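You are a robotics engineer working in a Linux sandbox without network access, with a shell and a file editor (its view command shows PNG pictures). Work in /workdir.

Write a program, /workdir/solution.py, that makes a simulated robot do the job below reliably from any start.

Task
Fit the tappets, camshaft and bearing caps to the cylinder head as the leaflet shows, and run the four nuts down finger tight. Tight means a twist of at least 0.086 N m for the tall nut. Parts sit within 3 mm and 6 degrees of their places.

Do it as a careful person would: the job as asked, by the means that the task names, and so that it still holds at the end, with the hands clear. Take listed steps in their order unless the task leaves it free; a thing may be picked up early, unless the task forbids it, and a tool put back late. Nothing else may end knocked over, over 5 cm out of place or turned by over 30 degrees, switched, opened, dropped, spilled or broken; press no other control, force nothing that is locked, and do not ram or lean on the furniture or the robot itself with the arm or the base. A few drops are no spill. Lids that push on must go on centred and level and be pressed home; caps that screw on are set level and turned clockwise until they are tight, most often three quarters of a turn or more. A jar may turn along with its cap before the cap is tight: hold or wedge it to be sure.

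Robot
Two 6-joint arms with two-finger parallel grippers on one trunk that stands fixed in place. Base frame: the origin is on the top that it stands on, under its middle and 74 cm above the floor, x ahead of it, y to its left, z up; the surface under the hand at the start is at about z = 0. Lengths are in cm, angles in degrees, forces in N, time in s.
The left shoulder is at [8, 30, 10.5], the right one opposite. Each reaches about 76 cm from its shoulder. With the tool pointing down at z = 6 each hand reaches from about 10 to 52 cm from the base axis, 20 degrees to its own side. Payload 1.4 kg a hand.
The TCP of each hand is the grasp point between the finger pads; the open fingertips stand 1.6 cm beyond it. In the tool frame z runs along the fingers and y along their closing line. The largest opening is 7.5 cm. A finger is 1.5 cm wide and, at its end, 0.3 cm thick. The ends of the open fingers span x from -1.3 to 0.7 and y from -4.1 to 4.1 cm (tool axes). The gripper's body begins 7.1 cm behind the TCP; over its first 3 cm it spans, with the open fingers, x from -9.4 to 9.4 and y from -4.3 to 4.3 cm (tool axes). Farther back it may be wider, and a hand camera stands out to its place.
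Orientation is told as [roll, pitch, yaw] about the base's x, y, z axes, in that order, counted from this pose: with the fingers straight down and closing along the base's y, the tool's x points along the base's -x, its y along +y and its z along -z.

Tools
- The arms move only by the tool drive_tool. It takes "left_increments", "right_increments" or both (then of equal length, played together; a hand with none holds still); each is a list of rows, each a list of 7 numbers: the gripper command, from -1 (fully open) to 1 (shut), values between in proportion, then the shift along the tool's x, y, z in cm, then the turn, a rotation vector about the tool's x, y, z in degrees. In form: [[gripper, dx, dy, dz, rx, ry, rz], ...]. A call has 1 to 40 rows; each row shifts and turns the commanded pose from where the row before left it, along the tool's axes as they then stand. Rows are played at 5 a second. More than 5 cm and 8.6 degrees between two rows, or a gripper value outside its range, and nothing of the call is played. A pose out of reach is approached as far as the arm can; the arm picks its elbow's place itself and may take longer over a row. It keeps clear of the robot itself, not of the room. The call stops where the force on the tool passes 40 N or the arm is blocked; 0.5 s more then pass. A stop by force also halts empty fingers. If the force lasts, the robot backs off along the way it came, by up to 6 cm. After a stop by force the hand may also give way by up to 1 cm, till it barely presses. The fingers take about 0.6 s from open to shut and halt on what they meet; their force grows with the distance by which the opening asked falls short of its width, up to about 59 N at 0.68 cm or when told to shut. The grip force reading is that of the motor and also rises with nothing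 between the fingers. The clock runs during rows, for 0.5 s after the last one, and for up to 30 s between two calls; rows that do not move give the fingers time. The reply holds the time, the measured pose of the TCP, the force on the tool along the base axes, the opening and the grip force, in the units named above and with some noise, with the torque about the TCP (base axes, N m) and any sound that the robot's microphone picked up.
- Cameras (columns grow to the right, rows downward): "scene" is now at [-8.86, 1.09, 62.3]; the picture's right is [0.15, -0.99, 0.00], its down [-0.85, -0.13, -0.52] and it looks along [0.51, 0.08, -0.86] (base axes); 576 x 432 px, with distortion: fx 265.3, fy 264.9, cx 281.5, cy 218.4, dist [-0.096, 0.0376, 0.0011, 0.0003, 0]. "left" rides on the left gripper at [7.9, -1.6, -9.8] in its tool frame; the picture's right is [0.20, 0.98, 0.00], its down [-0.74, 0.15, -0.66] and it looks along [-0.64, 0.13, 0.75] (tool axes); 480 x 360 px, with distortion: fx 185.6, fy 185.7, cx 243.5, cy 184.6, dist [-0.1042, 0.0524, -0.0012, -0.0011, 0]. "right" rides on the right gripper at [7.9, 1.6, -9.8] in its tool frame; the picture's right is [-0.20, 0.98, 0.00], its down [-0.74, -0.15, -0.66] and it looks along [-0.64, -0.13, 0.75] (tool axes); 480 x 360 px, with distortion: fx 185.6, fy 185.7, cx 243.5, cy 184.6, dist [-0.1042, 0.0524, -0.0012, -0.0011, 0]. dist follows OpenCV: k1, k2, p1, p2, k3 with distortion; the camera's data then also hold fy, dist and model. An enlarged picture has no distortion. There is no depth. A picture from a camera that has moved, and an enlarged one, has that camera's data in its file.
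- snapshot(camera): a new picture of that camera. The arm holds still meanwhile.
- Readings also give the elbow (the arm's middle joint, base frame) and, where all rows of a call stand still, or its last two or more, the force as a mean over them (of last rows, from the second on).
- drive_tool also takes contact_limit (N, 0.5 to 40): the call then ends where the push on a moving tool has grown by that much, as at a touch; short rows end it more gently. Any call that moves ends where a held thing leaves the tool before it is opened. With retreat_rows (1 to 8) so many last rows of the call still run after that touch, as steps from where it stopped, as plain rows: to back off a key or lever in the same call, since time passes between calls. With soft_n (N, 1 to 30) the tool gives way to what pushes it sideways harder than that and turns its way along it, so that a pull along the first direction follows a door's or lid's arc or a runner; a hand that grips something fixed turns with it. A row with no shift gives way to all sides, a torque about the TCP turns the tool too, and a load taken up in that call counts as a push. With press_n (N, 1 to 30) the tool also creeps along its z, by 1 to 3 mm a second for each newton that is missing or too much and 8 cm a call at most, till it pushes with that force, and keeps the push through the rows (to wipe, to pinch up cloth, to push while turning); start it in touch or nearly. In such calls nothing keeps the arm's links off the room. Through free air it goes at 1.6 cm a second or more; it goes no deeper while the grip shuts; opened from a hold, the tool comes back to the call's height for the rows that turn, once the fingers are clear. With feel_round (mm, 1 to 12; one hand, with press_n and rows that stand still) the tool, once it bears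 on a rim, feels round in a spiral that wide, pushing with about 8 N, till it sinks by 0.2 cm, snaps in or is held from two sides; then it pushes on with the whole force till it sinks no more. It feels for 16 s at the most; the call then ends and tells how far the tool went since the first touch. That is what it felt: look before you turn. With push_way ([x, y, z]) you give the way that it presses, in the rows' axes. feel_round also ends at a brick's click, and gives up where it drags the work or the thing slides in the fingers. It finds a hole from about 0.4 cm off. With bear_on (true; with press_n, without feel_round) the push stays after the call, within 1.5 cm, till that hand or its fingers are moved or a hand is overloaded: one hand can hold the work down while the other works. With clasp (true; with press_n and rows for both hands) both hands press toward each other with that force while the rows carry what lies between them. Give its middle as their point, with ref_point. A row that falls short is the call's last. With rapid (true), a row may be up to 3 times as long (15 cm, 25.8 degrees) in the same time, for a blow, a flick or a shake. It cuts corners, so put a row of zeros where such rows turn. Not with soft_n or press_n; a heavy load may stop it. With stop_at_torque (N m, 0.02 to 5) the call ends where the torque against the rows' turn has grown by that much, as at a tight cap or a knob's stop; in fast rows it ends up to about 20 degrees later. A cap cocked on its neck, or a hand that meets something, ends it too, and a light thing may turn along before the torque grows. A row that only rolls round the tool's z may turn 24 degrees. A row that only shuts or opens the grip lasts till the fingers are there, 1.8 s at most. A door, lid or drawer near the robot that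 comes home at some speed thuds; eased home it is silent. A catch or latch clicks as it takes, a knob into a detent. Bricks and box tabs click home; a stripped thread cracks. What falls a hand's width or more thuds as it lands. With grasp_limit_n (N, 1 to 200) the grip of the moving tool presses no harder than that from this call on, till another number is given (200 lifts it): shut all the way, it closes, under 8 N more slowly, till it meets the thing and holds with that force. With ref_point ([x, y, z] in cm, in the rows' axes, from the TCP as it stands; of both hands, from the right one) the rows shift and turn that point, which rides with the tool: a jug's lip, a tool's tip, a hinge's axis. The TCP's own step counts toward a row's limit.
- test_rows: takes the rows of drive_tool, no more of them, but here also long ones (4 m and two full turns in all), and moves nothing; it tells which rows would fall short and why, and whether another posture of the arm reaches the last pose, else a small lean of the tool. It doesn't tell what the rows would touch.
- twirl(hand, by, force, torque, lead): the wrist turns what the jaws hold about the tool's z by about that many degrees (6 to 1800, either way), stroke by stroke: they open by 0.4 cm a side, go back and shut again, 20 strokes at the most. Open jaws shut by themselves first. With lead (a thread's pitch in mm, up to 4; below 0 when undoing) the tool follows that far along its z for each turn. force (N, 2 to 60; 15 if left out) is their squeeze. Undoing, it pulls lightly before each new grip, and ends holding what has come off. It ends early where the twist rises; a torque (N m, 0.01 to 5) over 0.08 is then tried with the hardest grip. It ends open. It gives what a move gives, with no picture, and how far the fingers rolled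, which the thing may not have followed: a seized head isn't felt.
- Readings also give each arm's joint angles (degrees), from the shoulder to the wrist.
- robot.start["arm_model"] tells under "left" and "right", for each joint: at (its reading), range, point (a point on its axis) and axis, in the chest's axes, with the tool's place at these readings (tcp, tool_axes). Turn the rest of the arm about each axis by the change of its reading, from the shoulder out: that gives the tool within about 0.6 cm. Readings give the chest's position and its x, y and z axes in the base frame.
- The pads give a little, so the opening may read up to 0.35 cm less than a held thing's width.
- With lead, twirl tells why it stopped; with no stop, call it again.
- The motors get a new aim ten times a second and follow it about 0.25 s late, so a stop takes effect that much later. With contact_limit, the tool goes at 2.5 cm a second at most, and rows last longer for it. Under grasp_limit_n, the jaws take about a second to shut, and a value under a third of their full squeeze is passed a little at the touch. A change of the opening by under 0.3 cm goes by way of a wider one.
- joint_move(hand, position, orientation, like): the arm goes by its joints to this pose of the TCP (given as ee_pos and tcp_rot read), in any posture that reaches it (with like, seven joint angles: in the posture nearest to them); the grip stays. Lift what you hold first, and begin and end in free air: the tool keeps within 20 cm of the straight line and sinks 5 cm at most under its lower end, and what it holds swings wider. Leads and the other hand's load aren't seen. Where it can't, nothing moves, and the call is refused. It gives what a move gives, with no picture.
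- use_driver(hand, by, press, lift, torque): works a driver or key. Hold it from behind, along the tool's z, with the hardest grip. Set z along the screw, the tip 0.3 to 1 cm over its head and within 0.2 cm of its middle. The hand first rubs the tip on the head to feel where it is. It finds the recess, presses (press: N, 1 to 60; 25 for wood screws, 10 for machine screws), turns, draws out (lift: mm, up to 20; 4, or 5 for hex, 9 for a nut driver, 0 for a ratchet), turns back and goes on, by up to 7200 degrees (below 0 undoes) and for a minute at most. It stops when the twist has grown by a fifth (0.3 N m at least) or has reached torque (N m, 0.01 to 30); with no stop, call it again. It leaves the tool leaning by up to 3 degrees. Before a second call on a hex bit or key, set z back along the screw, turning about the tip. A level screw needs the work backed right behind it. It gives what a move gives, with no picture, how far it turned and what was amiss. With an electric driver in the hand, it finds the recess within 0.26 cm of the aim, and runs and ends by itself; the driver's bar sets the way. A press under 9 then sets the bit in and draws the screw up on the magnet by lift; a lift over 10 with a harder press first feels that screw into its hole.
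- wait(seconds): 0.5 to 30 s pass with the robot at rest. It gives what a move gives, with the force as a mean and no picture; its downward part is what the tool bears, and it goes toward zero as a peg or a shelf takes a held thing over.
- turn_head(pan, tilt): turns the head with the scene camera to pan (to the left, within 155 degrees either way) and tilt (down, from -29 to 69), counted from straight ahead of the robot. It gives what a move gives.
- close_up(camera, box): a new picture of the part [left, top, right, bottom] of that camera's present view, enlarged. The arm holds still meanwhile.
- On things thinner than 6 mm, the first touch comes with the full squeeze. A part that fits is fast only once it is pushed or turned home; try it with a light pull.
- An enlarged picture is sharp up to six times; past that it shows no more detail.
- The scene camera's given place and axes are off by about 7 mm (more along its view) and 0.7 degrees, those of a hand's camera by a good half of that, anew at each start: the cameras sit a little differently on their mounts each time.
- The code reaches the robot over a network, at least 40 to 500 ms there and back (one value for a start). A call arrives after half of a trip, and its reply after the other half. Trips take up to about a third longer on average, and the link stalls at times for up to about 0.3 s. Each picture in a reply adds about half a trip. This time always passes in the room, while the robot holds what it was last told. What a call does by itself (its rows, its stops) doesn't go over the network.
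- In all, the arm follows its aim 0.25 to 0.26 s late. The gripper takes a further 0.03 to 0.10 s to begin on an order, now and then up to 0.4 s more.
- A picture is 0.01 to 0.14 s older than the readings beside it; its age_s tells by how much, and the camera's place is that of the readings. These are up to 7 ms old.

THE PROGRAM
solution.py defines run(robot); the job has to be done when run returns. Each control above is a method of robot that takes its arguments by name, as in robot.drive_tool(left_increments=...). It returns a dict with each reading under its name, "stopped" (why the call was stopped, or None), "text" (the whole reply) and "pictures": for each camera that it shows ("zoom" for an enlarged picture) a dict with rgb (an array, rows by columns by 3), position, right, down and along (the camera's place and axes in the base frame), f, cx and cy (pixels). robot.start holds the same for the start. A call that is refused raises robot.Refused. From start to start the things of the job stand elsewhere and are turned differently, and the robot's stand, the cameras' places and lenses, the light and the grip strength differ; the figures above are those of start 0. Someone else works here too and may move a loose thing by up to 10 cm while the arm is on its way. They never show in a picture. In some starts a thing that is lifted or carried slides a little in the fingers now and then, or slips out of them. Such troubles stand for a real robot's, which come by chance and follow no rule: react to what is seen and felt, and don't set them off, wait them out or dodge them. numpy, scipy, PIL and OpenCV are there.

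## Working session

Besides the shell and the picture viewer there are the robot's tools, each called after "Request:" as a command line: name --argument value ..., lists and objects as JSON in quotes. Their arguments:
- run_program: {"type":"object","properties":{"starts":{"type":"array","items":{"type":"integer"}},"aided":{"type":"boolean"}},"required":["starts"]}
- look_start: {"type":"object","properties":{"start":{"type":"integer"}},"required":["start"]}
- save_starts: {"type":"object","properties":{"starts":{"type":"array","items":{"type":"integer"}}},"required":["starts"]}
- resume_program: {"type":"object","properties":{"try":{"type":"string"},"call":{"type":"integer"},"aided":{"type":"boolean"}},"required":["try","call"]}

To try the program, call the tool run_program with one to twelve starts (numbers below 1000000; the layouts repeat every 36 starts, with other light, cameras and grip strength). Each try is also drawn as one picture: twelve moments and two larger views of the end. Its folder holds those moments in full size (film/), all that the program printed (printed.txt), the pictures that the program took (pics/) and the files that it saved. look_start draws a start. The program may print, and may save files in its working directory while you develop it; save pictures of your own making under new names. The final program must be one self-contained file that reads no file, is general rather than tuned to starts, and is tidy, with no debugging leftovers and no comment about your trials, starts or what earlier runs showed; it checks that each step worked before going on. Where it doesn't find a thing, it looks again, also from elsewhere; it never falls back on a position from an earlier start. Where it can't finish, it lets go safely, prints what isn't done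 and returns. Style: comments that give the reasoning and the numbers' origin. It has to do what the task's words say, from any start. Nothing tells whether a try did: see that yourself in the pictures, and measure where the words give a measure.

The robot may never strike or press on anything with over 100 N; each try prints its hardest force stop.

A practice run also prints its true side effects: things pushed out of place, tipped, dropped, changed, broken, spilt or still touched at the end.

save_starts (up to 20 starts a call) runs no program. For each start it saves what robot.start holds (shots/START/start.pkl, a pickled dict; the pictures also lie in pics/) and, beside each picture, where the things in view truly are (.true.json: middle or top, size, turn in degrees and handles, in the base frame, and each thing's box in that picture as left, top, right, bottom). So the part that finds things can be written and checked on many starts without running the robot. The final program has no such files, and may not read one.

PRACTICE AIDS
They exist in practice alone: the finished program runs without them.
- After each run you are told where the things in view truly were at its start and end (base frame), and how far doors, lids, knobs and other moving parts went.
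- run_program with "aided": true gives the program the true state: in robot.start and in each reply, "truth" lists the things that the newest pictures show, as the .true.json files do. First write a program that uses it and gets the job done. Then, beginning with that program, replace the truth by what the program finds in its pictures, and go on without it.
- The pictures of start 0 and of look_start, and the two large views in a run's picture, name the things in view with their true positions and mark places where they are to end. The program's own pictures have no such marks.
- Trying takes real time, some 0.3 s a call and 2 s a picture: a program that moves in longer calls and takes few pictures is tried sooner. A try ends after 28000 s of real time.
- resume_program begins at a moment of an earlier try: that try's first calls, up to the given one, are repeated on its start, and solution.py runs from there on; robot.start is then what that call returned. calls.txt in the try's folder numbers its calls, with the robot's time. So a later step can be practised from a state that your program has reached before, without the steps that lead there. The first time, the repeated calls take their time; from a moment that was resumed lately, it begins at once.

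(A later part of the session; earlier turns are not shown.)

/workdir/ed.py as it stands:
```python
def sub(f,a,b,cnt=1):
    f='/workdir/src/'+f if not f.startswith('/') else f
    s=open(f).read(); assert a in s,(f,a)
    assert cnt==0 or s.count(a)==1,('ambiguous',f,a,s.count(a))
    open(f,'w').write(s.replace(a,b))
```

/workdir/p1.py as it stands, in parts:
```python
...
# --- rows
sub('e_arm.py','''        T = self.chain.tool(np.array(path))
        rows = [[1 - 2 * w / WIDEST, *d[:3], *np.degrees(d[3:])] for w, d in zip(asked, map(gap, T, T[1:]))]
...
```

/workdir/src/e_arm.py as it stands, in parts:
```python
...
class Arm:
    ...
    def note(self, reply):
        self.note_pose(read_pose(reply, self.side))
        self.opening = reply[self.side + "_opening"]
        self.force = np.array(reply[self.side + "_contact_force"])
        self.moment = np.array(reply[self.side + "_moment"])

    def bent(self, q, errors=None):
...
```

```bash
cd /workdir && cat src/i_plan.py src/j_job.py
```

```text
# ---------------------------------------------------------------- planning which hand takes what where

RISE = 4.0  # a hand comes down onto a part and leaves it straight, over this height
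MOVE = 3.0  # the cost of setting a part down and taking it up again, against 0.2 to 1.5 for an awkward posture
WIDE, NARROW = 1.6, 0.8  # by how much the fingers open beyond a part: with room to spare, and without


def reach_costs(arm, tools):
    """What tool poses cost by how near the joints come to their limits; endless where the arm can't get.

    Near full stretch the joints' friction moves the tool the most, so that costs too, and so does a low hand.
    """
    q = arm.posture(np.array([tools, up(tools, RISE), drawn_back(tools, RISE)]))
    room = arm.chain.room(q).min(0)
    stretch = np.clip(70 - q[0, ..., 2], 0, None) / 50
    low = np.clip(np.degrees(np.arccos(np.clip(-tools[..., 2, 2], -1, 1))) - 30, 0, None) / 20
    snags = sum(1.5 * np.exp(-(apart(q[0], snag) / 10) ** 2) for snag in arm.snags)
    return np.where(room > 2, 3 / np.maximum(room, 2) + np.abs(q[0, ..., 5]) / 150 + stretch + low + snags, np.inf)


def room_costs(arm, tools, opening, solids, slack=0.0):
    """What tool poses cost by how near the hand comes to other things on its way down and up."""
    costs, slanting = np.zeros(len(tools)), np.abs(tools[:, 2, 1]) > 0.05
    for way, height in [(up, 0), *itertools.product((up, drawn_back), (RISE / 4, RISE / 2, RISE))]:
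        for some in np.array_split(np.flatnonzero((costs < np.inf) & (slanting | (way is up))), 1 + len(tools) // 300):
            if len(some):
                gaps = arm.gaps(arm.posture(way(tools[some], height)), solids, opening, tips=0.8) + slack
                costs[some] = np.maximum(costs[some], np.where(gaps > 0.1, 0.15 / np.clip(gaps, 0.1, 1), np.inf))
    return costs


class Move:
    """An arm takes a part with the tool at `grasp` in the part's axes, which is about `hold` in those axes after
    their `turn`. It is brought to `end`, which is goal number `goal` or, if that is None, a stop on the way."""

    def __init__(self, cost, arm, grasp, turn, hold, opening, end, goal):
        self.cost, self.arm, self.grasp, self.turn, self.hold = cost, arm, grasp, turn, hold
        self.opening, self.end, self.goal = opening, end, goal


class Planner(Finder):
    """Chooses holds, and stops on the mat where one hold or one arm can't do the whole way."""

    def __init__(self, robot):
        super().__init__(robot)
        self.setbacks = 0  # of the step in hand; each makes the choice more random, so that it doesn't repeat itself

    def slots(self, part, count, lies):
        """Random free spots on the mat that the pole's camera sees: the part's poses there, and which lie each has."""
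        model, n, rng = part.model, 6 * count, self.rng
        spots, kinds = rng.uniform((8, -45, 0), (50, 45, 0), (n, 3)), rng.integers(len(lies), size=n)
        slots = np.array([lying(model, lies[kind], rng.uniform(0, 360), spot) for spot, kind in zip(spots, kinds)])
        balls = balls_of(model, 1.5)[:, :3] @ slots[:, :3, :3].transpose(0, 2, 1) + slots[:, None, :3, 3]
        solids = self.fixtures() + self.part_solids(part)
        solids += [s for arm in self.arms.values() for s in arm.solids(parked(arm))]
        free = (clearance(balls, 0.0, solids, -9) > 2.5) & (self.mat.distance(balls).max(1) < -8)
        free &= in_sight(self.eyes["scene"].where()[:3, 3], spots + Z, solids)
        return slots[free][:count], kinds[free][:count]

    def allowances(self, part):
        """For ever tighter spots: skews, which are poses a little off the part's own, for it gives way as the
        fingers close on it; and a slack (cm), for the soft arm lets a finger brush past what is next to the part."""
        if part.model is self.camshaft:  # it only rolls, but may be held by less of the fingertips
            skews = [up(part.pose, rise) @ pose(R=about(Y, roll)) for rise in (0, 0.2, 0.4) for roll in (0, 5)]
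        else:
            turns = self.rng.uniform(-1, 1, (30, 3)) * np.radians([13, 13, 4 if part.model is self.cap else 18])
            centred = pose(-part.middle) @ part.pose
            skews = [pose(part.middle + self.rng.uniform(0, 0.3) * Z, turn(t)) @ centred for t in turns]
        return [([], 0.0), (skews, 0.0), (skews, 0.3)]

    def allowed(self, arm, tool, opening):
        """Close to the robot's own feet, ask it whether it would go there, and a little nearer still."""
        feet = np.array([np.zeros(3)] + [other.chain.base for other in self.arms.values()]) - tool[:3, 3]
        toward = feet[np.linalg.norm(feet, axis=1).argmin()]
        if np.linalg.norm(toward) > 24:
            return True
        nearer = pose(0.3 * unit(toward)) @ tool
        q = arm.posture(np.array([drawn_back(tool, RISE), nearer, up(nearer, RISE)]))
        return np.isfinite(q).all() and arm.route(q[0], self.obstacles(arm), 1.5, opening, q[1:]) is not None

    def plan(self, part, grips, goals, slots=(), skews=(), slack=0.0, extra=0.0):
        """The first move of the cheapest way to any goal, or None; `extra` is what each goal costs in itself.

        Reach is quickly reckoned for all stations; room is slow to check, so only for those on the best way so far.
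        """
        arms = list(self.arms.values())
        stations = np.array([part.pose, *skews, *goals, *slots])[:, None] @ grips.turns
        first = 1 + len(skews)
        tools = stations[:, None] @ grips.holds[:, None]
        costs = np.array([reach_costs(arm, tools) for arm in arms])  # by arm, station, hold and turn
        costs += grips.efforts[:, None] / 2 + self.rng.uniform(0, 0.5 * self.setbacks, costs.shape)
        costs[:, 1:first] += 0.5
        solids = [self.obstacles(arm, part) for arm in arms]
        openings = [grips.width + (NARROW if self.on_head(T) or (skews and i < first) else WIDE)
                    for i, T in enumerate(stations[:, 0])]
        ends = np.full(len(stations), np.inf)
        ends[first:first + len(goals)] = extra
        checked = set()
        while True:
            best, value = costs.min(-1), ends
            for _ in range(4):
                arrivals = (best + value[:, None])[:, first:]
                ways = best + arrivals.min(1)[:, None] + MOVE
                value = np.where(ends < np.inf, ends, ways.min((0, 2)))
            moves, here = [], value[:first].argmin()
            cost = value[here]
            if cost == np.inf:
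                return None
            while ends[here] == np.inf:
                a, hold = np.unravel_index(ways[:, here].argmin(), ways[:, here].shape)
                moves.append((a, hold, here, first + arrivals[a, :, hold].argmin()))
                here = moves[-1][3]
            new = {(a, station) for a, _, *both in moves for station in both} - checked
            if not new:
                a, hold, i, j = moves[0]
                start, end = ((k, hold, costs[a, k, hold].argmin()) for k in (i, j))
                barred = [at for at in (start, end) if not self.allowed(arms[a], tools[at], openings[at[0]])]
                if not barred:
                    return Move(cost, arms[a], inv(part.pose) @ tools[start], grips.turns[start[2]], grips.holds[hold],
                                openings[i], stations[j, end[2]], j - first if ends[j] < np.inf else None)
                costs[a][barred[0]] = np.inf
            for a, i in new:
                near = np.isfinite(costs[a, i])
                costs[a, i, near] += room_costs(arms[a], tools[i, near], openings[i], solids[a], slack * (i < first))
            checked |= new

    def upright(self, part):
        return part.model is self.camshaft or angle_between(part.pose[:3, 2], Z) < 25

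    def plan_with_stops(self, part, goal):
        for skews, slack in self.allowances(part):
            count = (200 if part.model is self.camshaft else 40) * (2 if skews else 1)
            move = self.plan(part, part.model.grips, [goal], self.slots(part, count, part.model.waits)[0], skews, slack)
            if move:
                return move
        return None

    def plan_righting(self, part):
        """A move toward standing a toppled part on the mat, and how it will lie after that move."""
        for allowance, (grips, ends, waits) in itertools.product(self.allowances(part), part.model.righting(part.pose)):
            goals, kinds = self.slots(part, 120, [release for release, _ in ends])
            tilts = np.array([angle_between(release[2, :3] * np.sign(release[2] @ lie[2]), lie[2, :3])
                              for release, lie in ends])
            move = self.plan(part, grips, goals, self.slots(part, 50, waits)[0], *allowance, tilts[kinds] / 15)
            if move and move.goal is None:
                return move, move.end
            if move:
                release, lie = ends[kinds[move.goal]]
                yaw = yaw_of((goals[move.goal] @ inv(release))[:3, 0])
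                return move, lying(part.model, lie, yaw, apply(move.end, part.model.middle))
        return None, None


# ---------------------------------------------------------------- handling the parts

class Place:
    """Where a part belongs, in the head's axes. It begins to go in at `entry` above that, and is let go at `drop`."""

    def __init__(self, name, model, point, entry, drop=0.0):
        self.name, self.model, self.seat, self.entry, self.drop = name, model, pose(point), entry, drop


NUT_SEAT = 11.8  # the top of a seated cap
NUT_SET = STUD_TOP - 0.4  # a nut slides this far onto its stud before the thread takes
PITCH = 0.125
# Where to try next when a part does not go in: the bores and holes catch from about 1.5 mm off.
PROBES = np.r_[[(0, 0, 0)] * 2, ring_points((0, 0, 0), 0.15, 6)]


class Handler(Planner):
    """Picks parts up, fits them and sets them down, checking each by sight."""

    def lose(self, part, why=""):
        """Give up on where a part is, so that it is looked for. A nut on its thread can't have gone anywhere."""
        if part.threaded:
            return Trouble(why)
        if part.handled:
            self.lost.add(part.model)
        if part.arm:
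            part.arm.load, part.arm.weight = None, 0.0
        else:
            self.doubted.append(part)
        self.parts.remove(part)
        return Trouble(why)

    def sight(self, arm, part, prior, *rounds):
        """Correct a part's pose by a close-up from a hand's camera, and tell whether it showed there.

        Each round is a reach in cm and the turns of the part to try; a later one is for when the match is poor.
        """
        view = self.eyes[arm.side].zoom(corners_of(part.solids()), rounds[-1][0] + 0.2, 0.6)
        screens = self.screens(view, part)
        model = plain(part.model) if part.arm or part.askew or self.on_head(part.pose) else part.model
        fit = other = Fit(inv(view.pose) @ part.pose)
        for reach, turns in rounds:
            if fit.score < 0.75:
                guesses = [part.pose @ T for T in turns]
                fit = best_of([fit, self.fit_part(view, model, guesses, reach, screens, prior, any_roll=reach > 1)])
        self.shown(view, model, fit, screens, "held" if part.arm else "", part.pose)  # dev
        unsure = model.flip is not None and part.sure < 0.25
        if unsure:
            A = adjoint(model.flip)
            other = self.fit_part(view, model, [view.pose @ fit.T @ model.flip], 0.5, screens, A.T @ prior @ A)
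            self.shown(view, model, other, screens, "flipped %.2f" % (part.sure + fit.merit - other.merit))  # dev
        # A bright tappet mirrors what is round it, so it may match less well than the other parts do.
        if best_of([fit, other]).merit < (0.45 if part.model is self.large else 0.5):
            return False
        part.sure += unsure * (fit.merit - other.merit)
        T = view.pose @ (other if part.sure < 0 else fit).T
        if part.arm:
            self.carry(arm, part, inv(arm.tool()) @ T)
        else:
            part.rests = T
        if part.sure < 0:
            part.sure = -part.sure
            raise Trouble(f"the {model.name} is the other way up")
        return True

    def locate(self, arm, part, reach):
        """Find a resting part anew, for someone may have moved it."""
        yaws = (0, -20, 20) if reach > 0.7 and part.model is self.nut and self.upright(part) else (0,)
        tilt = 3 if part.askew or self.on_head(part.pose) else 0.7
        prior = prior_at(part.pose, (1, 1, 0.3), (tilt, tilt, 6), part.model.middle)
        if not self.sight(arm, part, prior, (reach, [flat_pose(0, 0, 0, yaw) for yaw in yaws])):
            raise self.lose(part, f"a {part.model.name} is not where it should be")

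    def check_hold(self, arm, part):
        """See how the part sits in the fingers. It can only slide and pivot between them."""
        if arm.opening < 1.0:
            raise self.lose(part, f"the {part.model.name} slipped out of the fingers")
        pads = inv(part.held) @ pose(0.7 * Z)
        pivots = [pads @ pose(R=about(Y, angle)) @ inv(pads) for angle in (0, -10, 10, -20, 20, -35, 35)]
        prior = prior_at(part.held, (0.4, 0.1, 0.4), (1.5, 5, 1.5), pads[:3, 3])
        if not self.sight(arm, part, prior, (0.5, pivots[:1]), (0.9, pivots)):
            raise Trouble(f"the {part.model.name} does not show in the fingers")

    def carry(self, arm, part, held):
        part.arm, part.held, part.place, part.askew, part.handled = arm, held, None, False, True
        arm.load = balls_of(part.model, 0.8)
        arm.load[:, :3] = apply(held, arm.load[:, :3])
        arm.weight, arm.weight_at = Camshaft.weight * (part.model is self.camshaft), apply(held, Camshaft.weight_at)

    def pick(self, part, move):
        arm, grasp, model = move.arm, move.grasp, part.model
        arm.grip(move.opening, 2, grasp_limit_n=200)
        arm.travel(arm.posture(drawn_back(part.pose @ grasp, RISE)), self.obstacles(arm))
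        arm.snags.append(arm.posture(part.pose @ grasp))
        miss = np.zeros(3)
        for height, reach in ((1.5, 2.0), (0.0, 0.6)):
            self.locate(arm, part, reach)
            q = arm.posture(part.pose @ grasp)
            if arm.chain.room(q) < 0.5 or arm.gaps(q, self.obstacles(arm, part), tips=0.8) < -0.45:
                raise Trouble(f"no room for the hand at the {model.name}")
            target = drawn_back(part.pose @ grasp, height)
            # What the first step missed by sideways, beyond friction's usual 1.5 mm, the second would miss by again.
            stopped = arm.straight(pose(-miss * [1, 1, 0] * (1 - 0.15 / max(np.hypot(*miss[:2]), 0.15))) @ target)
            miss = (arm.tool() - target)[:3, 3]
            self.say(arm, "stage", target)  # dev
            if stopped or np.linalg.norm(miss) > (1.2 if height else 0.9):
                raise Trouble(f"the hand does not get to the {model.name}")
        if miss[2] > 0.35:
            arm.lower(target)
        arm.grip(0, 5)
        self.say(arm, "shut", part.pose @ grasp)  # dev
        if not 0.5 < move.opening - arm.opening < WIDE + 0.5 or arm.opening < 1.0:
            raise Trouble(f"the fingers did not get the {model.name}")
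        arm.snags.pop()
        # The closing fingers have squared the part up and centred it; a nut may have been caught by its corners.
        held = inv(arm.tool()) @ part.pose @ move.turn
        middle = apply(held, move.hold[:3, 3])
        held = pose(middle * [1, 0, 1], turn(np.cross(held[:3, :3] @ move.hold[:3, 1], Y))) @ pose(-middle) @ held
        self.carry(arm, part, held @ flat_pose(0, 0, 0, 30 * (model is self.nut and arm.opening > 1.78)))
        arm.straight(up(arm.tool(), RISE - 0.5))
        self.say(arm, "lifted")  # dev
        self.check_hold(arm, part)

    def let_go(self, arm, part):
        """Open and draw back: straight up on the head, and out from under the part on the mat."""
        part.rests, part.arm, arm.load = part.pose, None, None
        arm.unload()
        arm.grip(arm.opening + NARROW, 3)
        back = nudge(arm.tool(), [0, 0, -2.2, 0, 0, 0])
        free = np.isfinite(reach_costs(arm, back)) and arm.gaps(arm.posture(back), self.obstacles(arm, part)) > 0.5
        if free and not self.on_head(part.pose):
            arm.straight(back, 0.5)
            arm.straight(up(arm.tool(), 1.5))
        else:
            arm.straight(drawn_back(arm.tool(), RISE - 1))

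    def hold_costs(self, arm, part, ends):
        """What it costs to bring the part, as it is really held, to each of the poses."""
        tools = np.asarray(ends) @ inv(part.held)
        costs = reach_costs(arm, tools)
        near = np.isfinite(costs)
        costs[near] += room_costs(arm, tools[near], arm.opening + NARROW, self.obstacles(arm), 0.3)
        return costs

    def set_down(self, arm, part, wish=None, outcome=None):
        """Put the held part on the mat at the wished pose, from which it falls to the outcome; else on a near spot."""
        if wish is None or self.hold_costs(arm, part, [wish])[0] == np.inf:
            lies = part.model.waits if part.model is self.camshaft else [lie for lie, _ in part.model.lies]
            ends, kinds = self.slots(part, 200, lies)
            ends = ends[:, None] @ part.model.grips.turns
            costs = self.hold_costs(arm, part, ends) + np.linalg.norm(ends[..., :3, 3] - part.pose[:3, 3], axis=-1) / 20
            costs += MOVE * kinds[:, None] * (part.model is not self.camshaft)
            if costs.min() == np.inf:
                raise Trouble(f"no spot to put the {part.model.name} down")
            wish, outcome = ends[np.unravel_index(costs.argmin(), costs.shape)], None
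        arm.travel(arm.posture(up(wish @ inv(part.held), RISE - 1)), self.obstacles(arm))
        self.check_hold(arm, part)
        arm.straight(up(wish @ inv(part.held), 0.9))
        arm.lower(up(wish @ inv(part.held), -0.1))
        self.say(arm, "set down", wish @ inv(part.held))  # dev
        self.let_go(arm, part)
        part.rests = wish if outcome is None else outcome
        self.locate(arm, part, 2.0)

    def lay_down(self, arm, part):
        """The last resort: let the held part down onto whatever is under it."""
        tools = np.array([up(arm.tool(), -fall) for fall in np.arange(0, 40, 0.2)])
        q = arm.posture(tools)
        q = q[np.logical_and.accumulate(arm.chain.room(q) > 0.5)]
        free = np.logical_and.accumulate(arm.gaps(q, self.obstacles(arm), load=arm.load) > 0)
        arm.straight(tools[max(free.sum() - 1, 0)])
        self.let_go(arm, part)
        self.lose(part)

    def head_near(self, arm, T):
        """The head as this hand's camera sees it round a pose: what is left of the arm's errors cancels in it."""
        head = self.sight_head(arm, apply(self.head, T[:3, 3]))
        return self.head if head is None else head  # where fitted parts hide it, the calibration has to do

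    def insert(self, arm, part, place, seat):
        """Bring the held part to its seat (head's axes). It goes in freely or not at all, so it is never forced."""
        arm.travel(arm.posture(up(self.head @ seat @ inv(part.held), place.entry + 2)), self.obstacles(arm), 1.2)
        for probe in PROBES:
            self.check_hold(arm, part)
            if self.hold_costs(arm, part, [up(self.head @ seat, place.drop + 0.4)])[0] == np.inf:
                raise Trouble(f"the {part.model.name} has shifted too far in the fingers")
            arm.straight(up(self.head_near(arm, seat) @ seat @ inv(part.held), place.entry + 0.7))
            tool = pose(probe) @ self.head_near(arm, seat) @ seat @ inv(part.held)
            arm.land(up(tool, place.entry + 0.4), tries=4)
            self.say(arm, "hover", up(tool, place.entry + 0.4))  # dev
            short = arm.lower(up(tool, place.entry - 0.7))
            self.say(arm, "peck", up(tool, place.entry))  # dev
            if short < 0.42:
                break
            arm.push(up(tool, -1.0), up(tool, 1.8))
        else:
            raise Trouble(f"the {part.model.name} does not go in")
        depth = -0.15
        if place.drop:  # the fingers must stay clear of the bore's rim, so a tappet slides the last bit by itself
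            heights = np.arange(0, place.entry, 0.05)
            gaps = arm.gaps(arm.posture(np.array([up(tool, height) for height in heights])), self.obstacles(arm))
            depth = heights[np.argmax(gaps > 0.15)]
        arm.lower(up(tool, depth))
        self.say(arm, "seat", up(tool, depth))  # dev
        self.let_go(arm, part)
        part.rests = self.head @ seat

    def seen_on_head(self, arm, part, place):
        """A part's pose in the head's axes, both seen from one posture; and the head as that arm has it."""
        head = self.head_near(arm, place.seat)
        part.rests = head @ inv(self.head) @ part.rests
        self.locate(arm, part, 0.8)
        seen = inv(head) @ part.rests
        # One camera tells distance only to about 3 mm, so within that the part is taken to be over its place.
        ray = unit(seen[:3, 3] - apply(inv(head), self.eyes[arm.side].where()[:3, 3]))
        along = (place.seat - seen)[:2, 3] @ ray[:2] / (ray[:2] @ ray[:2] + 0.1)
        seen = pose(np.clip(along, -0.3, 0.3) * ray) @ seen
        part.rests = self.head @ seen
        return seen, head

    def check_seat(self, arm, part, place):
        """The part counts as fitted if it is seen well within the task's 3 mm and 6 degrees."""
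        seen, _ = self.seen_on_head(arm, part, place)
        turns = part.model.grips.turns
        off = min((gap(place.seat @ turn, seen) for turn in turns), key=lambda d: np.linalg.norm(d[3:]))
        off[5] *= len(turns) <= 2  # tappets and nuts may be turned any way
        self.note("   seat off", off[:3], np.degrees(off[3:]), truth=part)  # dev
        if np.linalg.norm(off[:3]) > 0.25 or np.linalg.norm(off[3:]) > np.radians(4.5):
            raise Trouble(f"the {part.model.name} does not sit in its place")
        part.place = place

    def bring(self, part, move, place=None, outcome=None):
        """Make a move. It ends in the place if there is one, otherwise on the mat."""
        self.note("move", part.model.name, move.arm.side, move.cost, part.pose[:3, 3], place.name if place else move.end[:3, 3], "lean", angle_between(move.hold[:3, 2], -Z), move.arm.posture(part.pose @ move.grasp).round(), move.arm.posture(move.end @ move.hold).round())  # dev
        self.pick(part, move)
        if place is None:
            self.set_down(move.arm, part, move.end, outcome)
            return
        seats = place.seat @ part.model.grips.turns
        costs = self.hold_costs(move.arm, part, up(self.head @ seats, place.drop + 0.4))
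        if costs.min() == np.inf:
            raise Trouble(f"the {part.model.name} can't be fitted as it sits in the fingers")
        self.insert(move.arm, part, place, seats[costs.argmin()])
        self.check_seat(move.arm, part, place)
```

```bash
cd /workdir && cat src/k_nuts.py src/l_seek.py src/m_run.py
```

```text
# ---------------------------------------------------------------- running the nuts down

# The squeeze is the torque limit: a hexagon cams the fingers apart at no less than the squeeze times its side,
# 15 N x 0.98 cm = 0.147 N m, and with the pads' friction at about 0.22 N m. The task asks for 0.086 N m.
NUT_GRIP = 15.0
NUT_OPEN = 2.6  # clears the corners, 1.96 cm apart, as the fingers swing back


class Fitter(Handler):
    """Runs the nuts down. The wrist can't point straight down this high, so the leaning hand swings round the stud."""

    def choose_stroke(self, nut, spans):
        """The arm, the tool's pose on the nut at a stroke's start, and which of the spans (degrees) it has room for."""
        best = (np.inf,)
        holds = up(self.nut.grips.holds, 0.1)
        tools = yaws(15)[None] @ holds[:, None]
        low = up(nut.pose, NUT_SEAT - nut.pose[2, 3])
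        for arm in self.arms.values():
            costs = np.maximum(reach_costs(arm, nut.pose @ tools), reach_costs(arm, low @ tools))
            near = np.isfinite(costs)
            if near.any():
                solids = self.obstacles(arm, nut, parked(self.other(arm)))
                costs[near] += room_costs(arm, low @ tools[near], NUT_OPEN, solids)
            costs += self.nut.grips.efforts[:, None] + self.rng.uniform(0, 0.5 * self.setbacks, costs.shape)
            costs += 0.5 * (np.abs(arm.q - parked(arm)).max() < 3)  # the hand that is out anyway goes first
            for span in spans:
                worst = np.max([np.roll(costs, k, 1) for k in range(span // 15 + 1)], axis=0)[:, ::4] + 240 / span
                hold, start = np.unravel_index(worst.argmin(), worst.shape)
                if worst.min() < best[0]:
                    best = (worst.min(), arm, tools[hold, 4 * start], span)
        if best[0] == np.inf:
            raise Trouble("no hand has room to turn a nut")
        self.note("stroke", best[0], best[1].side, best[3], best[1].posture(nut.pose @ best[2]))  # dev
        return best[1:]

    def follow_nut(self, arm, nut):
        """Look at a nut on its stud, and give its pose as this arm has it."""
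        seen, head = self.seen_on_head(arm, nut, nut.place)
        self.note("   nut", seen[:3, 3] - nut.place.seat[:3, 3], yaw_of(seen[:3, 0]), angle_between(seen[:3, 2], Z), truth=nut)  # dev
        if np.linalg.norm((seen - nut.place.seat)[:2, 3]) > 0.3 or angle_between(seen[:3, 2], Z) > 8:
            nut.place = nut.place if nut.threaded else None
            raise Trouble("a nut does not sit on its stud")
        seen = flat_pose(*nut.place.seat[:2, 3], seen[2, 3], yaw_of(seen[:3, 0]))
        nut.rests = self.head @ seen
        return head @ seen

    def reach_nut(self, arm, nut, grasp):
        """Bring the open fingers round the nut, and give its pose as this arm has it."""
        self.park(self.other(arm))
        arm.grip(Nut.across + WIDE, 2)
        arm.travel(arm.posture(up(nut.pose @ grasp, 2.5)), self.obstacles(arm), 1.2)
        T = self.follow_nut(arm, nut)
        arm.straight(up(T @ grasp, 1.2))
        arm.land(T @ grasp, 0.1, 3)
        if np.linalg.norm((arm.tool() - T @ grasp)[:3, 3]) > 0.5:
            raise Trouble("the hand met something at a nut")
        return T

    def swing(self, arm, T, grasp, start, end, pitch=0.0, **options):
        """Swing the hand round the nut at T, between two angles that count clockwise."""
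        angles = np.linspace(start, end, 2 + abs(end - start) // 8)[1:]
        tools = np.array([T @ flat_pose(0, 0, -pitch * angle / 360, -angle) @ grasp for angle in angles])
        return arm.glide(arm.posture(tools), **options)

    def leave_nut(self, arm, nut):
        arm.grip(NUT_OPEN, 2)
        arm.straight(up(arm.tool(), 2.5))
        self.follow_nut(arm, nut)

    def run_down(self, nut):
        """Turn the nut stroke by stroke until the twist rises, with a look at it after every second turn."""
        arm, grasp, span = self.choose_stroke(nut, (120, 60))
        T = self.reach_nut(arm, nut, grasp)
        while not nut.snug:
            before = nut.pose[2, 3]
            for _ in range(720 // span):
                arm.grip(0, 4, grasp_limit_n=NUT_GRIP)
                self.say(arm, "grip", T @ grasp)  # dev
                stopped = self.swing(arm, T, grasp, 0, span, PITCH, stop_at_torque=0.15)
                nut.snug = stopped or arm.opening > Nut.across + 0.06  # or it has begun to cam the fingers apart
                if nut.snug:
                    self.say(arm, "snug")  # dev
                    break
                arm.grip(NUT_OPEN, 2)
                T, nut.rests = (up(at, -PITCH * span / 360) for at in (T, nut.rests))
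                self.swing(arm, T, grasp, span, 0)
            else:
                T = self.follow_nut(arm, nut)
                nut.threaded |= nut.pose[2, 3] < NUT_SET - PITCH
                if nut.pose[2, 3] > before - PITCH / 2:
                    nut.place = nut.place if nut.threaded else None  # where the thread has not taken, it is set on anew
                    raise Trouble("a nut does not run down")
        self.leave_nut(arm, nut)

    def tighten(self, nut):
        """A last short stroke. A tight nut forces the fingers apart, stays behind them and is seen to be down."""
        arm, grasp, _ = self.choose_stroke(nut, (30,))
        T = self.reach_nut(arm, nut, grasp)
        arm.grip(0, 5, grasp_limit_n=NUT_GRIP)
        before, opening = nut.pose, arm.opening
        self.swing(arm, T, grasp, 0, 22)
        forced = arm.opening - opening
        self.say(arm, "proved %.2f" % forced)  # dev
        self.leave_nut(arm, nut)
        turned = wrap(yaw_of(before[:3, 0]) - yaw_of(nut.pose[:3, 0]), 60)
        self.note("   turned", turned)  # dev
        if forced < 0.05 or turned > 16:
            nut.snug = turned < 20 and nut.pose[2, 3] < NUT_SEAT + 0.2
            raise Trouble("a nut still turns")
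        if nut.pose[2, 3] > NUT_SEAT + 0.2:
            raise Trouble("a nut is stiff before it is down")
        nut.tight = True


# ---------------------------------------------------------------- parts that have fallen onto something

# Along the camshaft, bright steel and black shaft take turns at these places.
STRIPES = np.array([-9.6, -8.1, -6, -3.9, -2.4, 0, 2.4, 3.7, 6, 8.3, 9.6, 11.4])


class Seeker(Fitter):
    """Finds a lost part that does not lie level on the bare mat: by what has changed, and then from two sides."""

    def __init__(self, robot):
        super().__init__(robot)
        self.before = None  # head and rest from the pole, before the present part was taken up

    def head_view(self, margin=1.0):
        return self.eyes["scene"].zoom(corners_of(moved(self.head_model.bulk + rest_solids(), self.head)), margin)

    def supports(self):
        return self.fixtures() + self.part_solids()

    def changes(self):
        """The patches on and round the head that look different now, and that no known part explains."""
        view, before = self.head_view(), self.before
        pixels = before.pixel(view.ray(grid_of(view)) @ view.read[:3, :3].T @ before.read[:3, :3])
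        ratio = np.log((view.soft(1.0) + 20) / (before.colours(pixels, 1.0) + 20))
        changed = (np.abs(ratio - np.median(ratio, (0, 1))).max(-1) > 0.12) & before.inside(pixels)
        green = greenness(view)
        changed &= green < np.percentile(green, 95) - 0.15  # neither the mat that a part has bared, nor shadows on it
        changed &= ~silhouette(view, [s for part in self.parts if not part.place for s in part.solids()], 0.3)
        changed = cv2.morphologyEx(changed.astype(np.uint8), cv2.MORPH_CLOSE, np.ones((9, 9)))
        return patches_of(view, cv2.morphologyEx(changed, cv2.MORPH_OPEN, np.ones((3, 3))), self.supports())

    def candidates(self, model, rounds, reach, patch=None, view=None):
        """The best merit that rounds of guesses reach in a view (else the pole's), that view, and the likely poses."""
        view = view or self.eyes["scene"].zoom(apply(rounds[0][0], corners_of(model.solids)), reach + 1.5)
        found = []
        for guesses in rounds:
            fit = self.fit_part(view, plain(model), guesses, reach, self.screens(view),
                                lambda T: prior_at(T, (1 + reach, 1 + reach, 2.5), 15, model.middle), 5)
            overlap = 1.0
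            if patch:
                shape = silhouette(patch.view, moved(model.solids, view.pose @ fit.T))
                overlap = (shape & patch.mask).sum() / max(min(shape.sum(), patch.mask.sum()), 1)
            found.append((fit.merit * min(1.0, overlap / 0.6), view.pose @ fit.T))
            self.shown(view, plain(model), fit, self.screens(view), f"fallen rank merit {found[-1][0]:.2f} overlap {overlap:.2f}")  # dev
        found.sort(key=lambda entry: -entry[0])
        return found[0][0], view, [T for merit, T in found if merit > max(0.45, 0.8 * found[0][0])]

    def candidates_in(self, patch, model):
        """A small part: first as it would lie on something level, then at random; a long one lies along the patch."""
        yaw = patch.yaw_for(model)
        rounds = [[T[:3, :3] for T in self.lies_at(model, rank, (0, 0, 0), yaw)] for rank in range(len(model.lies))]
        for _ in range(4):
            if yaw is None:
                rounds.append(Rotation.random(60, self.rng).as_matrix())
            else:
                way = self.rng.normal(yaw, 6, 30) + self.rng.choice([0, 180], 30)
                slope, roll = self.rng.normal(0, 18, 30), self.rng.uniform(0, 360, 30)
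                rounds.append(spin(2, way) @ spin(1, slope) @ spin(0, roll))
        rounds = [[pose(patch.middle, R) @ pose(-model.middle) for R in turns] for turns in rounds]
        return self.candidates(model, rounds, 1 + min(abs(model.length - patch.length), 12) / 2, patch)

    def resting_camshafts(self):
        """The camshaft's origins and directions (head's axes) all round the head, each as low as its weight gets."""
        step, model = REST[0, 3] / 20, self.camshaft  # so the grid has a line in the saddles and one in the rest
        grid = np.stack(np.meshgrid(*[np.arange(-70, 71) * step] * 2, indexing="ij"), -1)
        ground = np.zeros(grid.shape[:2])
        for solid in moved(self.supports(), inv(self.head)):
            if solid.corners[:, 2].max() < STUD_TOP + 1:
                under = solid.distance(np.dstack([grid, ground * 0 + solid.middle[2]])) < 0
                ground[under] = np.maximum(ground[under], solid.corners[:, 2].max())
        ball = model.journal ** 2 - (grid[69:72, 69:72] ** 2).sum(-1)
        ground = grey_dilation(ground, structure=np.sqrt(ball)).astype(np.float32)
        spots = grid[45:108, 36:105].reshape(-1, 2)  # from 16 cm before the head to 24 behind, and 22 to either side
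        along, slopes, found = np.linspace(model.tail, 13, 25), np.arange(-10, 11) / 20, []
        for way in yaws(3)[:, :2, 1]:
            i, j = np.rint((spots[:, None] + np.outer(along, way)) / step + 70).astype(int).transpose(2, 0, 1)
            least = ground[i, j] + (model.sprocket - model.journal) * (along == 13)
            heights = np.array([(least - slope * (along - model.weight_at[1])).max(1) for slope in slopes])
            slope = slopes[heights.argmin(0)]
            found.append(np.c_[spots, heights.min(0) - slope * model.weight_at[1], unit(np.c_[spots * 0 + way, slope])])
        return np.hsplit(np.concatenate(found), 2)

    def striped_candidates(self, view):
        """The camshaft: from the resting poses in which its black and bright stretches show best."""
        origins, ways = self.resting_camshafts()
        T = inv(view.pose) @ self.head
        pixels = view.pixel(apply(T, origins + Z / 2)[:, None] + (ways @ T[:3, :3].T)[:, None] * STRIPES[:, None])
        u, v = np.clip(np.rint(pixels).astype(int), 0, view.size - 1).transpose(2, 0, 1)
        green, light = greenness(view), np.log(view.soft(0.8).mean(-1) + 12)
        bare = green > np.percentile(green, 90) - 0.15
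        contrast = np.diff(light[v, u]) * (-1) ** np.arange(1, len(STRIPES))
        merit = np.clip(contrast, -0.3, 0.7).sum(1) - 0.7 * bare[v, u].sum(1)
        guesses = []
        for _ in range(36):
            best = merit.argmax()
            across = unit(np.cross(ways[best], Z))
            guesses.append(self.head @ pose(origins[best], np.c_[across, ways[best], np.cross(across, ways[best])]))
            merit[(np.linalg.norm(origins - origins[best], axis=1) < 1.2) & (ways @ ways[best] > 0.99)] = -np.inf
        return self.candidates(self.camshaft, np.split(np.array(guesses), 12), 0.7, view=view)

    def view_from_above(self):
        """A list with a hand's view of head and rest, if a hand can get over whatever may stick up from them."""
        points = apply(self.head, [(x, y, 8) for x in (-5, 1, 7, 13) for y in (-11, -4, 4, 11)])
        self.unknown = ANY_PART + moved([box((-12, 20), (-18, 18), (0, 16))], self.head)
        arm = self.go_and_see(points, [], lambda rays: -unit(rays)[:, 2], (11, 22))
        views = [self.eyes[arm.side].zoom(points, 4.0)] if arm else []
        if arm:
            self.park(arm)
        return views

    def confirm(self, model, far, candidates):
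        """The pole's view tells distance poorly. A hand looks across its line of sight, wherever on that the part
        would be borne by something, and what it finds has to hold in both views. Gives that arm and the part."""
        ray = unit(apply(candidates[0], model.middle) - far.pose[:3, 3])
        shifts = np.outer(np.linspace(-1, 1, 13), np.clip(25 / model.length, 1.5, 6) * ray)
        balls, rounds = balls_of(model, 0.8)[:, :3], []
        for T in candidates:
            gaps = clearance(apply(T, balls) + shifts[:, None], 0.0, self.supports())
            borne = shifts[(gaps > -1.5) & (gaps < 0.7)]  # a bore is 1.3 cm deep
            rounds += [[pose(shift) @ T for shift in borne]] if len(borne) else []
        guesses = sum(rounds, [])
        along = np.linspace(-6, 6, 5)[:, None] * Y * (model is self.camshaft)

        def crosswise(rays):
            return np.linalg.norm(np.cross(rays, ray), axis=1) / (rays ** 2).sum(1)

        def prior(T):
            return prior_at(inv(far.pose) @ view.pose @ T, (0.3, 0.3, 1.5), 8, model.middle)

        for _ in range(2 if guesses else 0):
            points = np.concatenate([apply(T, model.middle + along) for T in guesses])
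            self.unknown = ANY_PART + [s for T in guesses for s in moved(model.solids, T)]
            arm = self.go_and_see(points, self.bodies(), crosswise, (4, 16))
            if arm is None:
                break
            head = self.head_near(arm, inv(self.head) @ guesses[0])
            view = self.eyes[arm.side].zoom(points, min(model.length / 2, 4) + 1, 0.6)
            view.pose = self.head @ inv(head) @ view.pose
            found = []
            for some in rounds:
                fit = self.fit_part(view, plain(model), some, 0.8, self.screens(view), prior, 6)
                again = self.fit_part(far, plain(model), [view.pose @ fit.T], 0.4, self.screens(far), prior_of(0.3, 2))
                found.append((min(fit.merit, again.merit + 0.1), view.pose @ fit.T))
                self.shown(view, plain(model), fit, self.screens(view), "confirm %.2f" % again.merit, candidates[0])  # dev
            merit, T = max(found, key=lambda entry: entry[0])
            if merit > (0.7 if model is self.camshaft else 0.58):  # its many edges find more matches by chance
                if model is self.nut and T[2, 2] < 0:  # a nut is the same either way up
                    T = T @ pose(model.height * Z, about(Y, 180))
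                self.parts.append(Part(model, T, askew=True))
                self.note("confirmed", self.parts[-1].middle, angle_between(T[:3, 2], Z), truth=self.parts[-1])  # dev
                return arm, self.parts[-1]
            self.park(arm)
        return None, None

    def search_fallen(self, model, places):
        """A part may also have fallen into one of the open places, and is then left there if it sits right."""
        if model is self.camshaft:
            found = [self.striped_candidates(self.head_view(9.0))]
            if found[0][0] < 0.65:  # end on, it shows the pole no stripes
                found += [self.striped_candidates(view) for view in self.view_from_above()]
        else:
            patches = self.changes()[:3] + self.patches(self.eyes["scene"].snapshot())[:3]
            self.note("patches", *[(patch.middle, round(patch.area, 1), round(patch.length, 1)) for patch in patches])  # dev
            found = [self.candidates_in(patch, model) for patch in patches]
        found += [self.candidates(model, [[part.pose]], 0.5) for part in self.doubted if part.model is model]
        for _, view, candidates in sorted(found, key=lambda entry: -entry[0])[:3]:
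            arm, part = self.confirm(model, view, candidates) if candidates else (None, None)
            self.unknown = ANY_PART
            if part:
                for place in places:
                    off = np.linalg.norm(apply(self.head @ place.seat, model.middle) - part.middle)
                    if place.model is model and off < 0.5:
                        self.check_seat(arm, part, place)
                self.park(arm)
                return


# ---------------------------------------------------------------- the job

class Job(Seeker):
    """The leaflet's steps in their order, each tried anew after a setback."""

    def __init__(self, robot):
        super().__init__(robot)
        # A tappet's foot enters at the rim, the camshaft's journals at the saddles' edges, a cap at the studs' tips.
        self.places = [Place(f"the {model.name} at {y} cm", model, (0, y, DECK), RIM - DECK, 0.45)
                       for model, ys in ((self.large, (-2.4, 2.4)), (self.small, (-9.6, 9.6))) for y in ys]
        self.places.append(Place("the camshaft", self.camshaft, (0, 0, 10.0), 1.5))
        self.places += [Place(f"the cap at {y} cm", self.cap, (0, y, TOWER_TOP), STUD_TOP - TOWER_TOP)
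                        for y in (-TOWER_Y, TOWER_Y)]
        self.places += [Place(f"the nut at {x}, {y} cm", self.nut, (x, y, NUT_SET), STUD_TOP - NUT_SET)
                        for x in (-STUD_X, STUD_X) for y in (-TOWER_Y, TOWER_Y)]
        self.calibrated = []

    def open_places(self):
        return [place for place in self.places if not any(part.place is place for part in self.parts)]

    def loose_nuts(self):
        return [part for part in self.parts if part.model is self.nut and part.place and not part.tight]

    def get_ready(self):
        for arm in self.arms.values():
            self.park(arm)
        if self.calibration is None:
            self.find_head()
        if self.leaflet is None:
            self.find_room()
        for arm in self.arms.values():
            if arm not in self.calibrated:
                self.calibrate(arm)
                self.calibrated.append(arm)
                self.park(arm)

    def fit_next(self):
        """One move toward the leaflet's first open step: the cheapest pairing of its parts and places."""
        for arm in self.arms.values():
            self.park(arm)
        self.calibration.solve()
        if self.before is None or not self.setbacks:
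            self.before = self.head_view()
        model = self.open_places()[0].model
        places = [place for place in self.open_places() if place.model is model]
        parts = [part for part in self.parts if part.model is model and not part.place]
        if not parts:
            self.lost.add(model)
            raise Trouble(f"a {model.name} is not to be found")
        for part in parts:
            if not self.upright(part):
                move, outcome = self.plan_righting(part)
                if move is None:
                    raise self.lose(part, f"no hand can stand the {model.name} up")
                self.bring(part, move, None, outcome)
                return
        goals = [up(self.head @ place.seat, place.drop) for place in places]
        moves = [[self.plan(part, model.grips, [goal]) for goal in goals] for part in parts]
        costs = np.array([[move.cost if move else 3 * MOVE + 3 for move in row] for row in moves])
        i, j = min(zip(*linear_sum_assignment(costs)), key=lambda pair: costs[pair])
        move = moves[i][j] if costs[i, j] < 2 * MOVE + 2 else self.plan_with_stops(parts[i], goals[j])
        if move is None:
            raise self.lose(parts[i], f"no hand can bring the {model.name}")
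        self.bring(parts[i], move, None if move.goal is None else places[j])

    def recover(self):
        """Get the hands empty and clear of everything."""
        for arm in self.arms.values():
            part = next((part for part in self.parts if part.arm is arm), None)
            if part:
                arm.grip(0, 3)
            if part and arm.opening < 1.0:
                self.lose(part)
                part = None
            if np.abs(arm.q - parked(arm)).max() < 3:
                continue
            if not part and arm.asked < 1:
                arm.grip(arm.opening + NARROW, 3)
            if arm.gaps(arm.q, self.obstacles(arm), load=arm.load) < 2:
                rises = [h for h in (RISE, 3, 2, 1) if arm.chain.room(arm.posture(up(arm.tool(), h))) > 0.5]
                arm.straight(up(arm.tool(), max(rises, default=0)))
            arm.settle(arm.tool(), 0.2, 2)
            try:
                if part:
                    self.set_down(arm, part)
            except Trouble:
                if part.arm and part in self.parts and self.setbacks > 4:
                    self.lay_down(arm, part)
                raise

    def step(self):
        if len(self.calibrated) < 2:
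            self.get_ready()
        if self.unknown or (self.missing() and self.setbacks):
            self.survey()
            for model in self.missing():
                if model in self.lost:
                    self.search_fallen(model, self.open_places())
            self.search_hidden()
            self.unknown = []
            self.surveyed()  # dev
        nut = next(iter(self.loose_nuts()), None)
        if nut and nut.snug:
            self.tighten(nut)
        elif nut:
            self.run_down(nut)
        elif self.open_places():
            self.fit_next()

    def work(self):
        """Go on until all is done, or until many tries in a row have brought nothing further."""
        upset, done, tries = False, 0, 0
        while (self.open_places() or self.loose_nuts()) and self.setbacks < 10 and tries < 30:
            try:
                if upset:
                    self.recover()
                upset = False
                self.step()
            except Exception as trouble:  # also a refused call, or sums that a senseless picture has upset
                print(f"Setback: {trouble}.")
                self.troubled()  # dev
                upset, self.setbacks = True, self.setbacks + 1
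            tries += 1
            progress = sum(bool(part.place) + part.tight for part in self.parts)
            if progress > done:
                done, tries, self.setbacks, self.doubted = progress, 0, 0, []
                for arm in self.arms.values():
                    arm.snags = []

    def finish(self):
        for _ in range(3):
            try:
                if self.setbacks:
                    self.recover()
                for arm in self.arms.values():
                    self.park(arm)
                break
            except Exception as trouble:
                print(f"The hands could not be drawn back: {trouble}.")
                self.setbacks += 1
        undone = [place.name + " is not fitted" for place in self.open_places()]
        undone += [nut.place.name + " is not tight" for nut in self.loose_nuts()]
        print("Not done: " + "; ".join(undone) + "." if undone else "All parts are fitted and the four nuts are tight.")


def run(robot):
    job = Job(robot)
    job.work()
    job.finish()
```

```bash
cd /workdir && cat devtail.py inj2.py ev.py; cat /tmp/mode.py
```

```text
# ---- development tail (not part of the final program)
import pickle as _pickle, time as _time, os as _os, traceback as _tb
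cv2.setNumThreads(1)
np.set_printoptions(precision=2,suppress=True,linewidth=220,floatmode='fixed',sign=' ')
_log=open('dev.txt','w'); _print=print
def print(*a,**k):
    _print(*a,file=_log,flush=True)
    if a and str(a[0]).startswith(('Not done','All parts','real ','The hands')): _print(str(a[0])[:200])
def _pack(r):
    r=dict(r)
    if r.get('pictures'):
        r['pictures']={k:dict(p,rgb=cv2.imencode('.png',np.asarray(p['rgb']),[cv2.IMWRITE_PNG_COMPRESSION,1])[1]) for k,p in r['pictures'].items()}
    return r
class Recorder:
    def __init__(s,robot):
        s._robot=robot; s.start=robot.start; s.Refused=robot.Refused; s.count=0; s.things={}; s.last=robot.start; s.truth=robot.start.get('truth') or []; s.alltruth=list(s.truth)
        s.file=open('log.pkl','wb'); s.put(('start',{},_pack(robot.start)))
    def put(s,x): _pickle.dump(x,s.file); s.file.flush()
    def __getattr__(s,name):
        f=getattr(s._robot,name)
        def call(**kw):
            r=f(**kw); s.count+=1; s.put((name,kw,_pack(r)))
            if r.get('pictures') and 'truth' in r: s.truth=r['truth']; s.alltruth+=r['truth']
            if 'time_s' in r: s.last=r
            if name=='drive_tool' and s.extra(): print('  ',s.count,'!!',s.extra())
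            return r
        return call
    def extra(s): return [l for l in s.last['text'].split('\n') if l and not l.startswith(('time_s','left_','right_','chest','head pan')) and 'allow a turn' not in l]
def _note(s,*a,truth=None):
    t=''
    if truth is not None:
        m=apply(truth.pose,truth.model.middle)
        t=[(t['name'][:7],t['centre'],t['yaw'],t['tilt']) for t in s.robot.truth if truth.model.name.split()[-1] in t['name'] and np.linalg.norm(np.array(t['centre'])-m)<2.2]
    print(s.robot.count,'t%.0f'%s.robot.last['time_s'],*['%.2f'%x if isinstance(x,float) else x for x in a],t,flush=True)
def _shown(s,view,model,fit,screens,note='',guess=None):
    name=getattr(model,'name',type(model).__name__)
    s.robot.put(('fit',s.robot.count,dict(name=name,note=note,T=fit.T,pose=view.pose,score=fit.score,count=fit.count,screens=[(x.corners,x.planes) for x in screens],plain=getattr(model,'outline',None) is ANY)))
    if name=='Head': guess=s.head
    g=''
    if guess is not None:
        d=gap(guess,view.pose@fit.T); g='%s %s'%(d[:3],np.degrees(d[3:]))
    print('    ',s.robot.count,view.eye.name,'sees',name,note,'%.2f'%fit.score,fit.count,g)
def _say(s,arm,what,T=None,twist=False):
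    e='' if T is None else 'err %s %s'%((arm.tool()-T)[:3,3],np.degrees(gap(T,arm.tool())[3:]))
    if twist: e+=' twist %.3f M %s'%(np.linalg.solve(arm.chain.jacobian(arm.q).T,STIFFNESS*(arm.aim-arm.q))[5]/100,arm.moment)
    print('  ',s.robot.count,what,e,'F',arm.force.round(0),'op',arm.opening,s.robot.last[arm.side+'_finger_force'])
def _surveyed(s):
    s.note('survey: missing',[m.name for m in s.missing()],'head',s.head[:2,3],yaw_of(s.head[:3,0]),'cpu',_time.process_time())
    for p in s.parts:
        if p.place: continue
        m=apply(p.pose,p.model.middle); T=[t for t in s.robot.alltruth if p.model.name.split()[-1] in t['name'] and (p.model.name.split()[0] in t['name'])]
        t=min(T,key=lambda t:np.linalg.norm(m-t['centre'])) if T else None
        print('     ',p.model.name,m,'yaw %.0f tilt %.0f'%(yaw_of(p.pose[:3,1]),angle_between(p.pose[:3,2],Z)),t and (m-t['centre'],t['yaw'],t['tilt']))
def _troubled(s):
    if not isinstance(__import__('sys').exc_info()[1],Trouble): print(_tb.format_exc()); _print('EXCEPTION',_tb.format_exc()[-600:])
    s.note('TROUBLE at',[f.name for f in _tb.extract_tb(__import__('sys').exc_info()[2])][1:],[(a.side,a.tool()[:3,3]) for a in s.arms.values()])
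Cell.note=_note; Cell.shown=_shown; Cell.say=_say; Cell.surveyed=_surveyed; Cell.troubled=_troubled
_run=run
def run(robot):
    t=_time.time()
    try: _run(Recorder(robot))
    finally: print('real %.0f cpu %.0f'%(_time.time()-t,_time.process_time()))


# ---- dev: open the fingers on the way, to practise finding fallen parts
import zlib as _z
_ONLY=None; _DROPS=1; _CHANCE=0.6; _SKIP_NUTS=True; _SEED=0
_carry=Handler.carry
def carry(s,arm,part,held):
    if not hasattr(s,'dice'): s.dice=np.random.default_rng(_z.crc32(np.asarray(s.robot.start['pictures']['scene']['rgb']).tobytes())+_SEED); s.tried={}
    if arm.load is None:
        key=sum(bool(p.place) for p in s.parts); n=s.tried.get(key,0)
        arm.fuse=n<_DROPS and s.dice.random()<_CHANCE
        arm.dice=s.dice; arm.what=part.model.name; s.tried[key]=n+1
        if arm.fuse and _DROPS>1: s.setbacks=0; s.doubted=[]
    _carry(s,arm,part,held)
Handler.carry=carry
_travel=Arm.travel
def travel(s,goal,solids,margin=1.5,step=3.5):
    if s.load is None or not getattr(s,'fuse',False): return _travel(s,goal,solids,margin,step)
    s.fuse=False; way=s.route(goal,solids,margin)
    if way is None: raise Trouble('no way')
    q=np.r_[[s.aim],way_of([s.aim,*s.aims_for(way)])]
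    T=s.chain.tool(q); d=np.array([gap(a,b) for a,b in zip(T,T[1:])])
    rows=np.r_[0,np.cumsum(np.maximum(np.linalg.norm(d[:,:3],axis=1)/3.3,np.degrees(np.linalg.norm(d[:,3:],axis=1))/8))]
    k=min(s.dice.uniform(1,11),rows[-1]-0.5*s.dice.random()); at=[np.searchsorted(rows,min(r,rows[-1])) for r in np.r_[np.arange(0.9,k,0.9),k,k+1]]
    load,s.load=s.load,None
    s.drive(list(q[at]),[0]*(len(at)-1)+[s.opening+1.6],step)
    s.aim=s.aim-(s.command(s.q)-s.q); s.weight=0.0
    print('   INJECT drop',s.what,'at',s.tool()[:3,3],'row %.1f of %.1f'%(k,rows[-1]),flush=True)
    s.drive([s.aim]*3,[0]*3); s.load=load
    raise Trouble("a part slipped out of the fingers")
Arm.travel=travel
def run_down(s,nut): nut.tight=True
if _SKIP_NUTS: Fitter.run_down=run_down
_init=Job.__init__
def init(s,robot):
    _init(s,robot)
    if _ONLY: s.places=[p for p in s.places if any(w in p.name for w in _ONLY)]
Job.__init__=init
"""ev.py 019 : drops and setbacks of a batch"""
import sys,glob,os,re
for d in sorted(glob.glob('/workdir/runs/%s_start*'%sys.argv[1]),key=lambda d:int(d.split('start')[1])):
    if len(sys.argv)>2 and d.split('start')[1] not in sys.argv[2:]: continue
    f=d+'/dev.txt' if os.path.exists(d+'/dev.txt') else d+'/printed.txt'
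    print('==',os.path.basename(d)); last=None; k=0; n='0'
    for l in open(f):
        m=re.match(r'\s*(\d+) ',l)
        if m: n=m.group(1)
        if 'slipped out' in l and last and 'INJECT' in last: continue
        if re.search('INJECT|Setback|confirmed|Traceback|Error|All parts|Not done',l) or ('!!' in l and 'torque grew' not in l):
            l=l.strip()[:150]
            if l!=last:
                k+=1
                if k<16: print('  ',n,l)
            last=l
_ONLY=['camshaft']; _DROPS=4; _CHANCE=1.0
```

```bash
cd /workdir && python3 - <<'EOF'
from ed import sub
sub('e_arm.py','''        self.force = np.array(reply[self.side + "_contact_force"])
        self.moment = np.array(reply[self.side + "_moment"])
''','')
s=open('devtail.py').read()
s=s.replace("arm.moment)","s.robot.last[arm.side+'_moment'])").replace("arm.force.round(0)","np.round(s.robot.last[arm.side+'_contact_force'])")
open('devtail.py','w').write(s)
EOF
grep -n "\.force\|\.moment" src/*.py devtail.py; echo "_CHANCE=0.4" > /tmp/mode.py; ./build.sh dev inj2.py /tmp/mode.py; python3 -m pyflakes solution.py 2>/dev/null | head
```

```text
2826 solution.py
```

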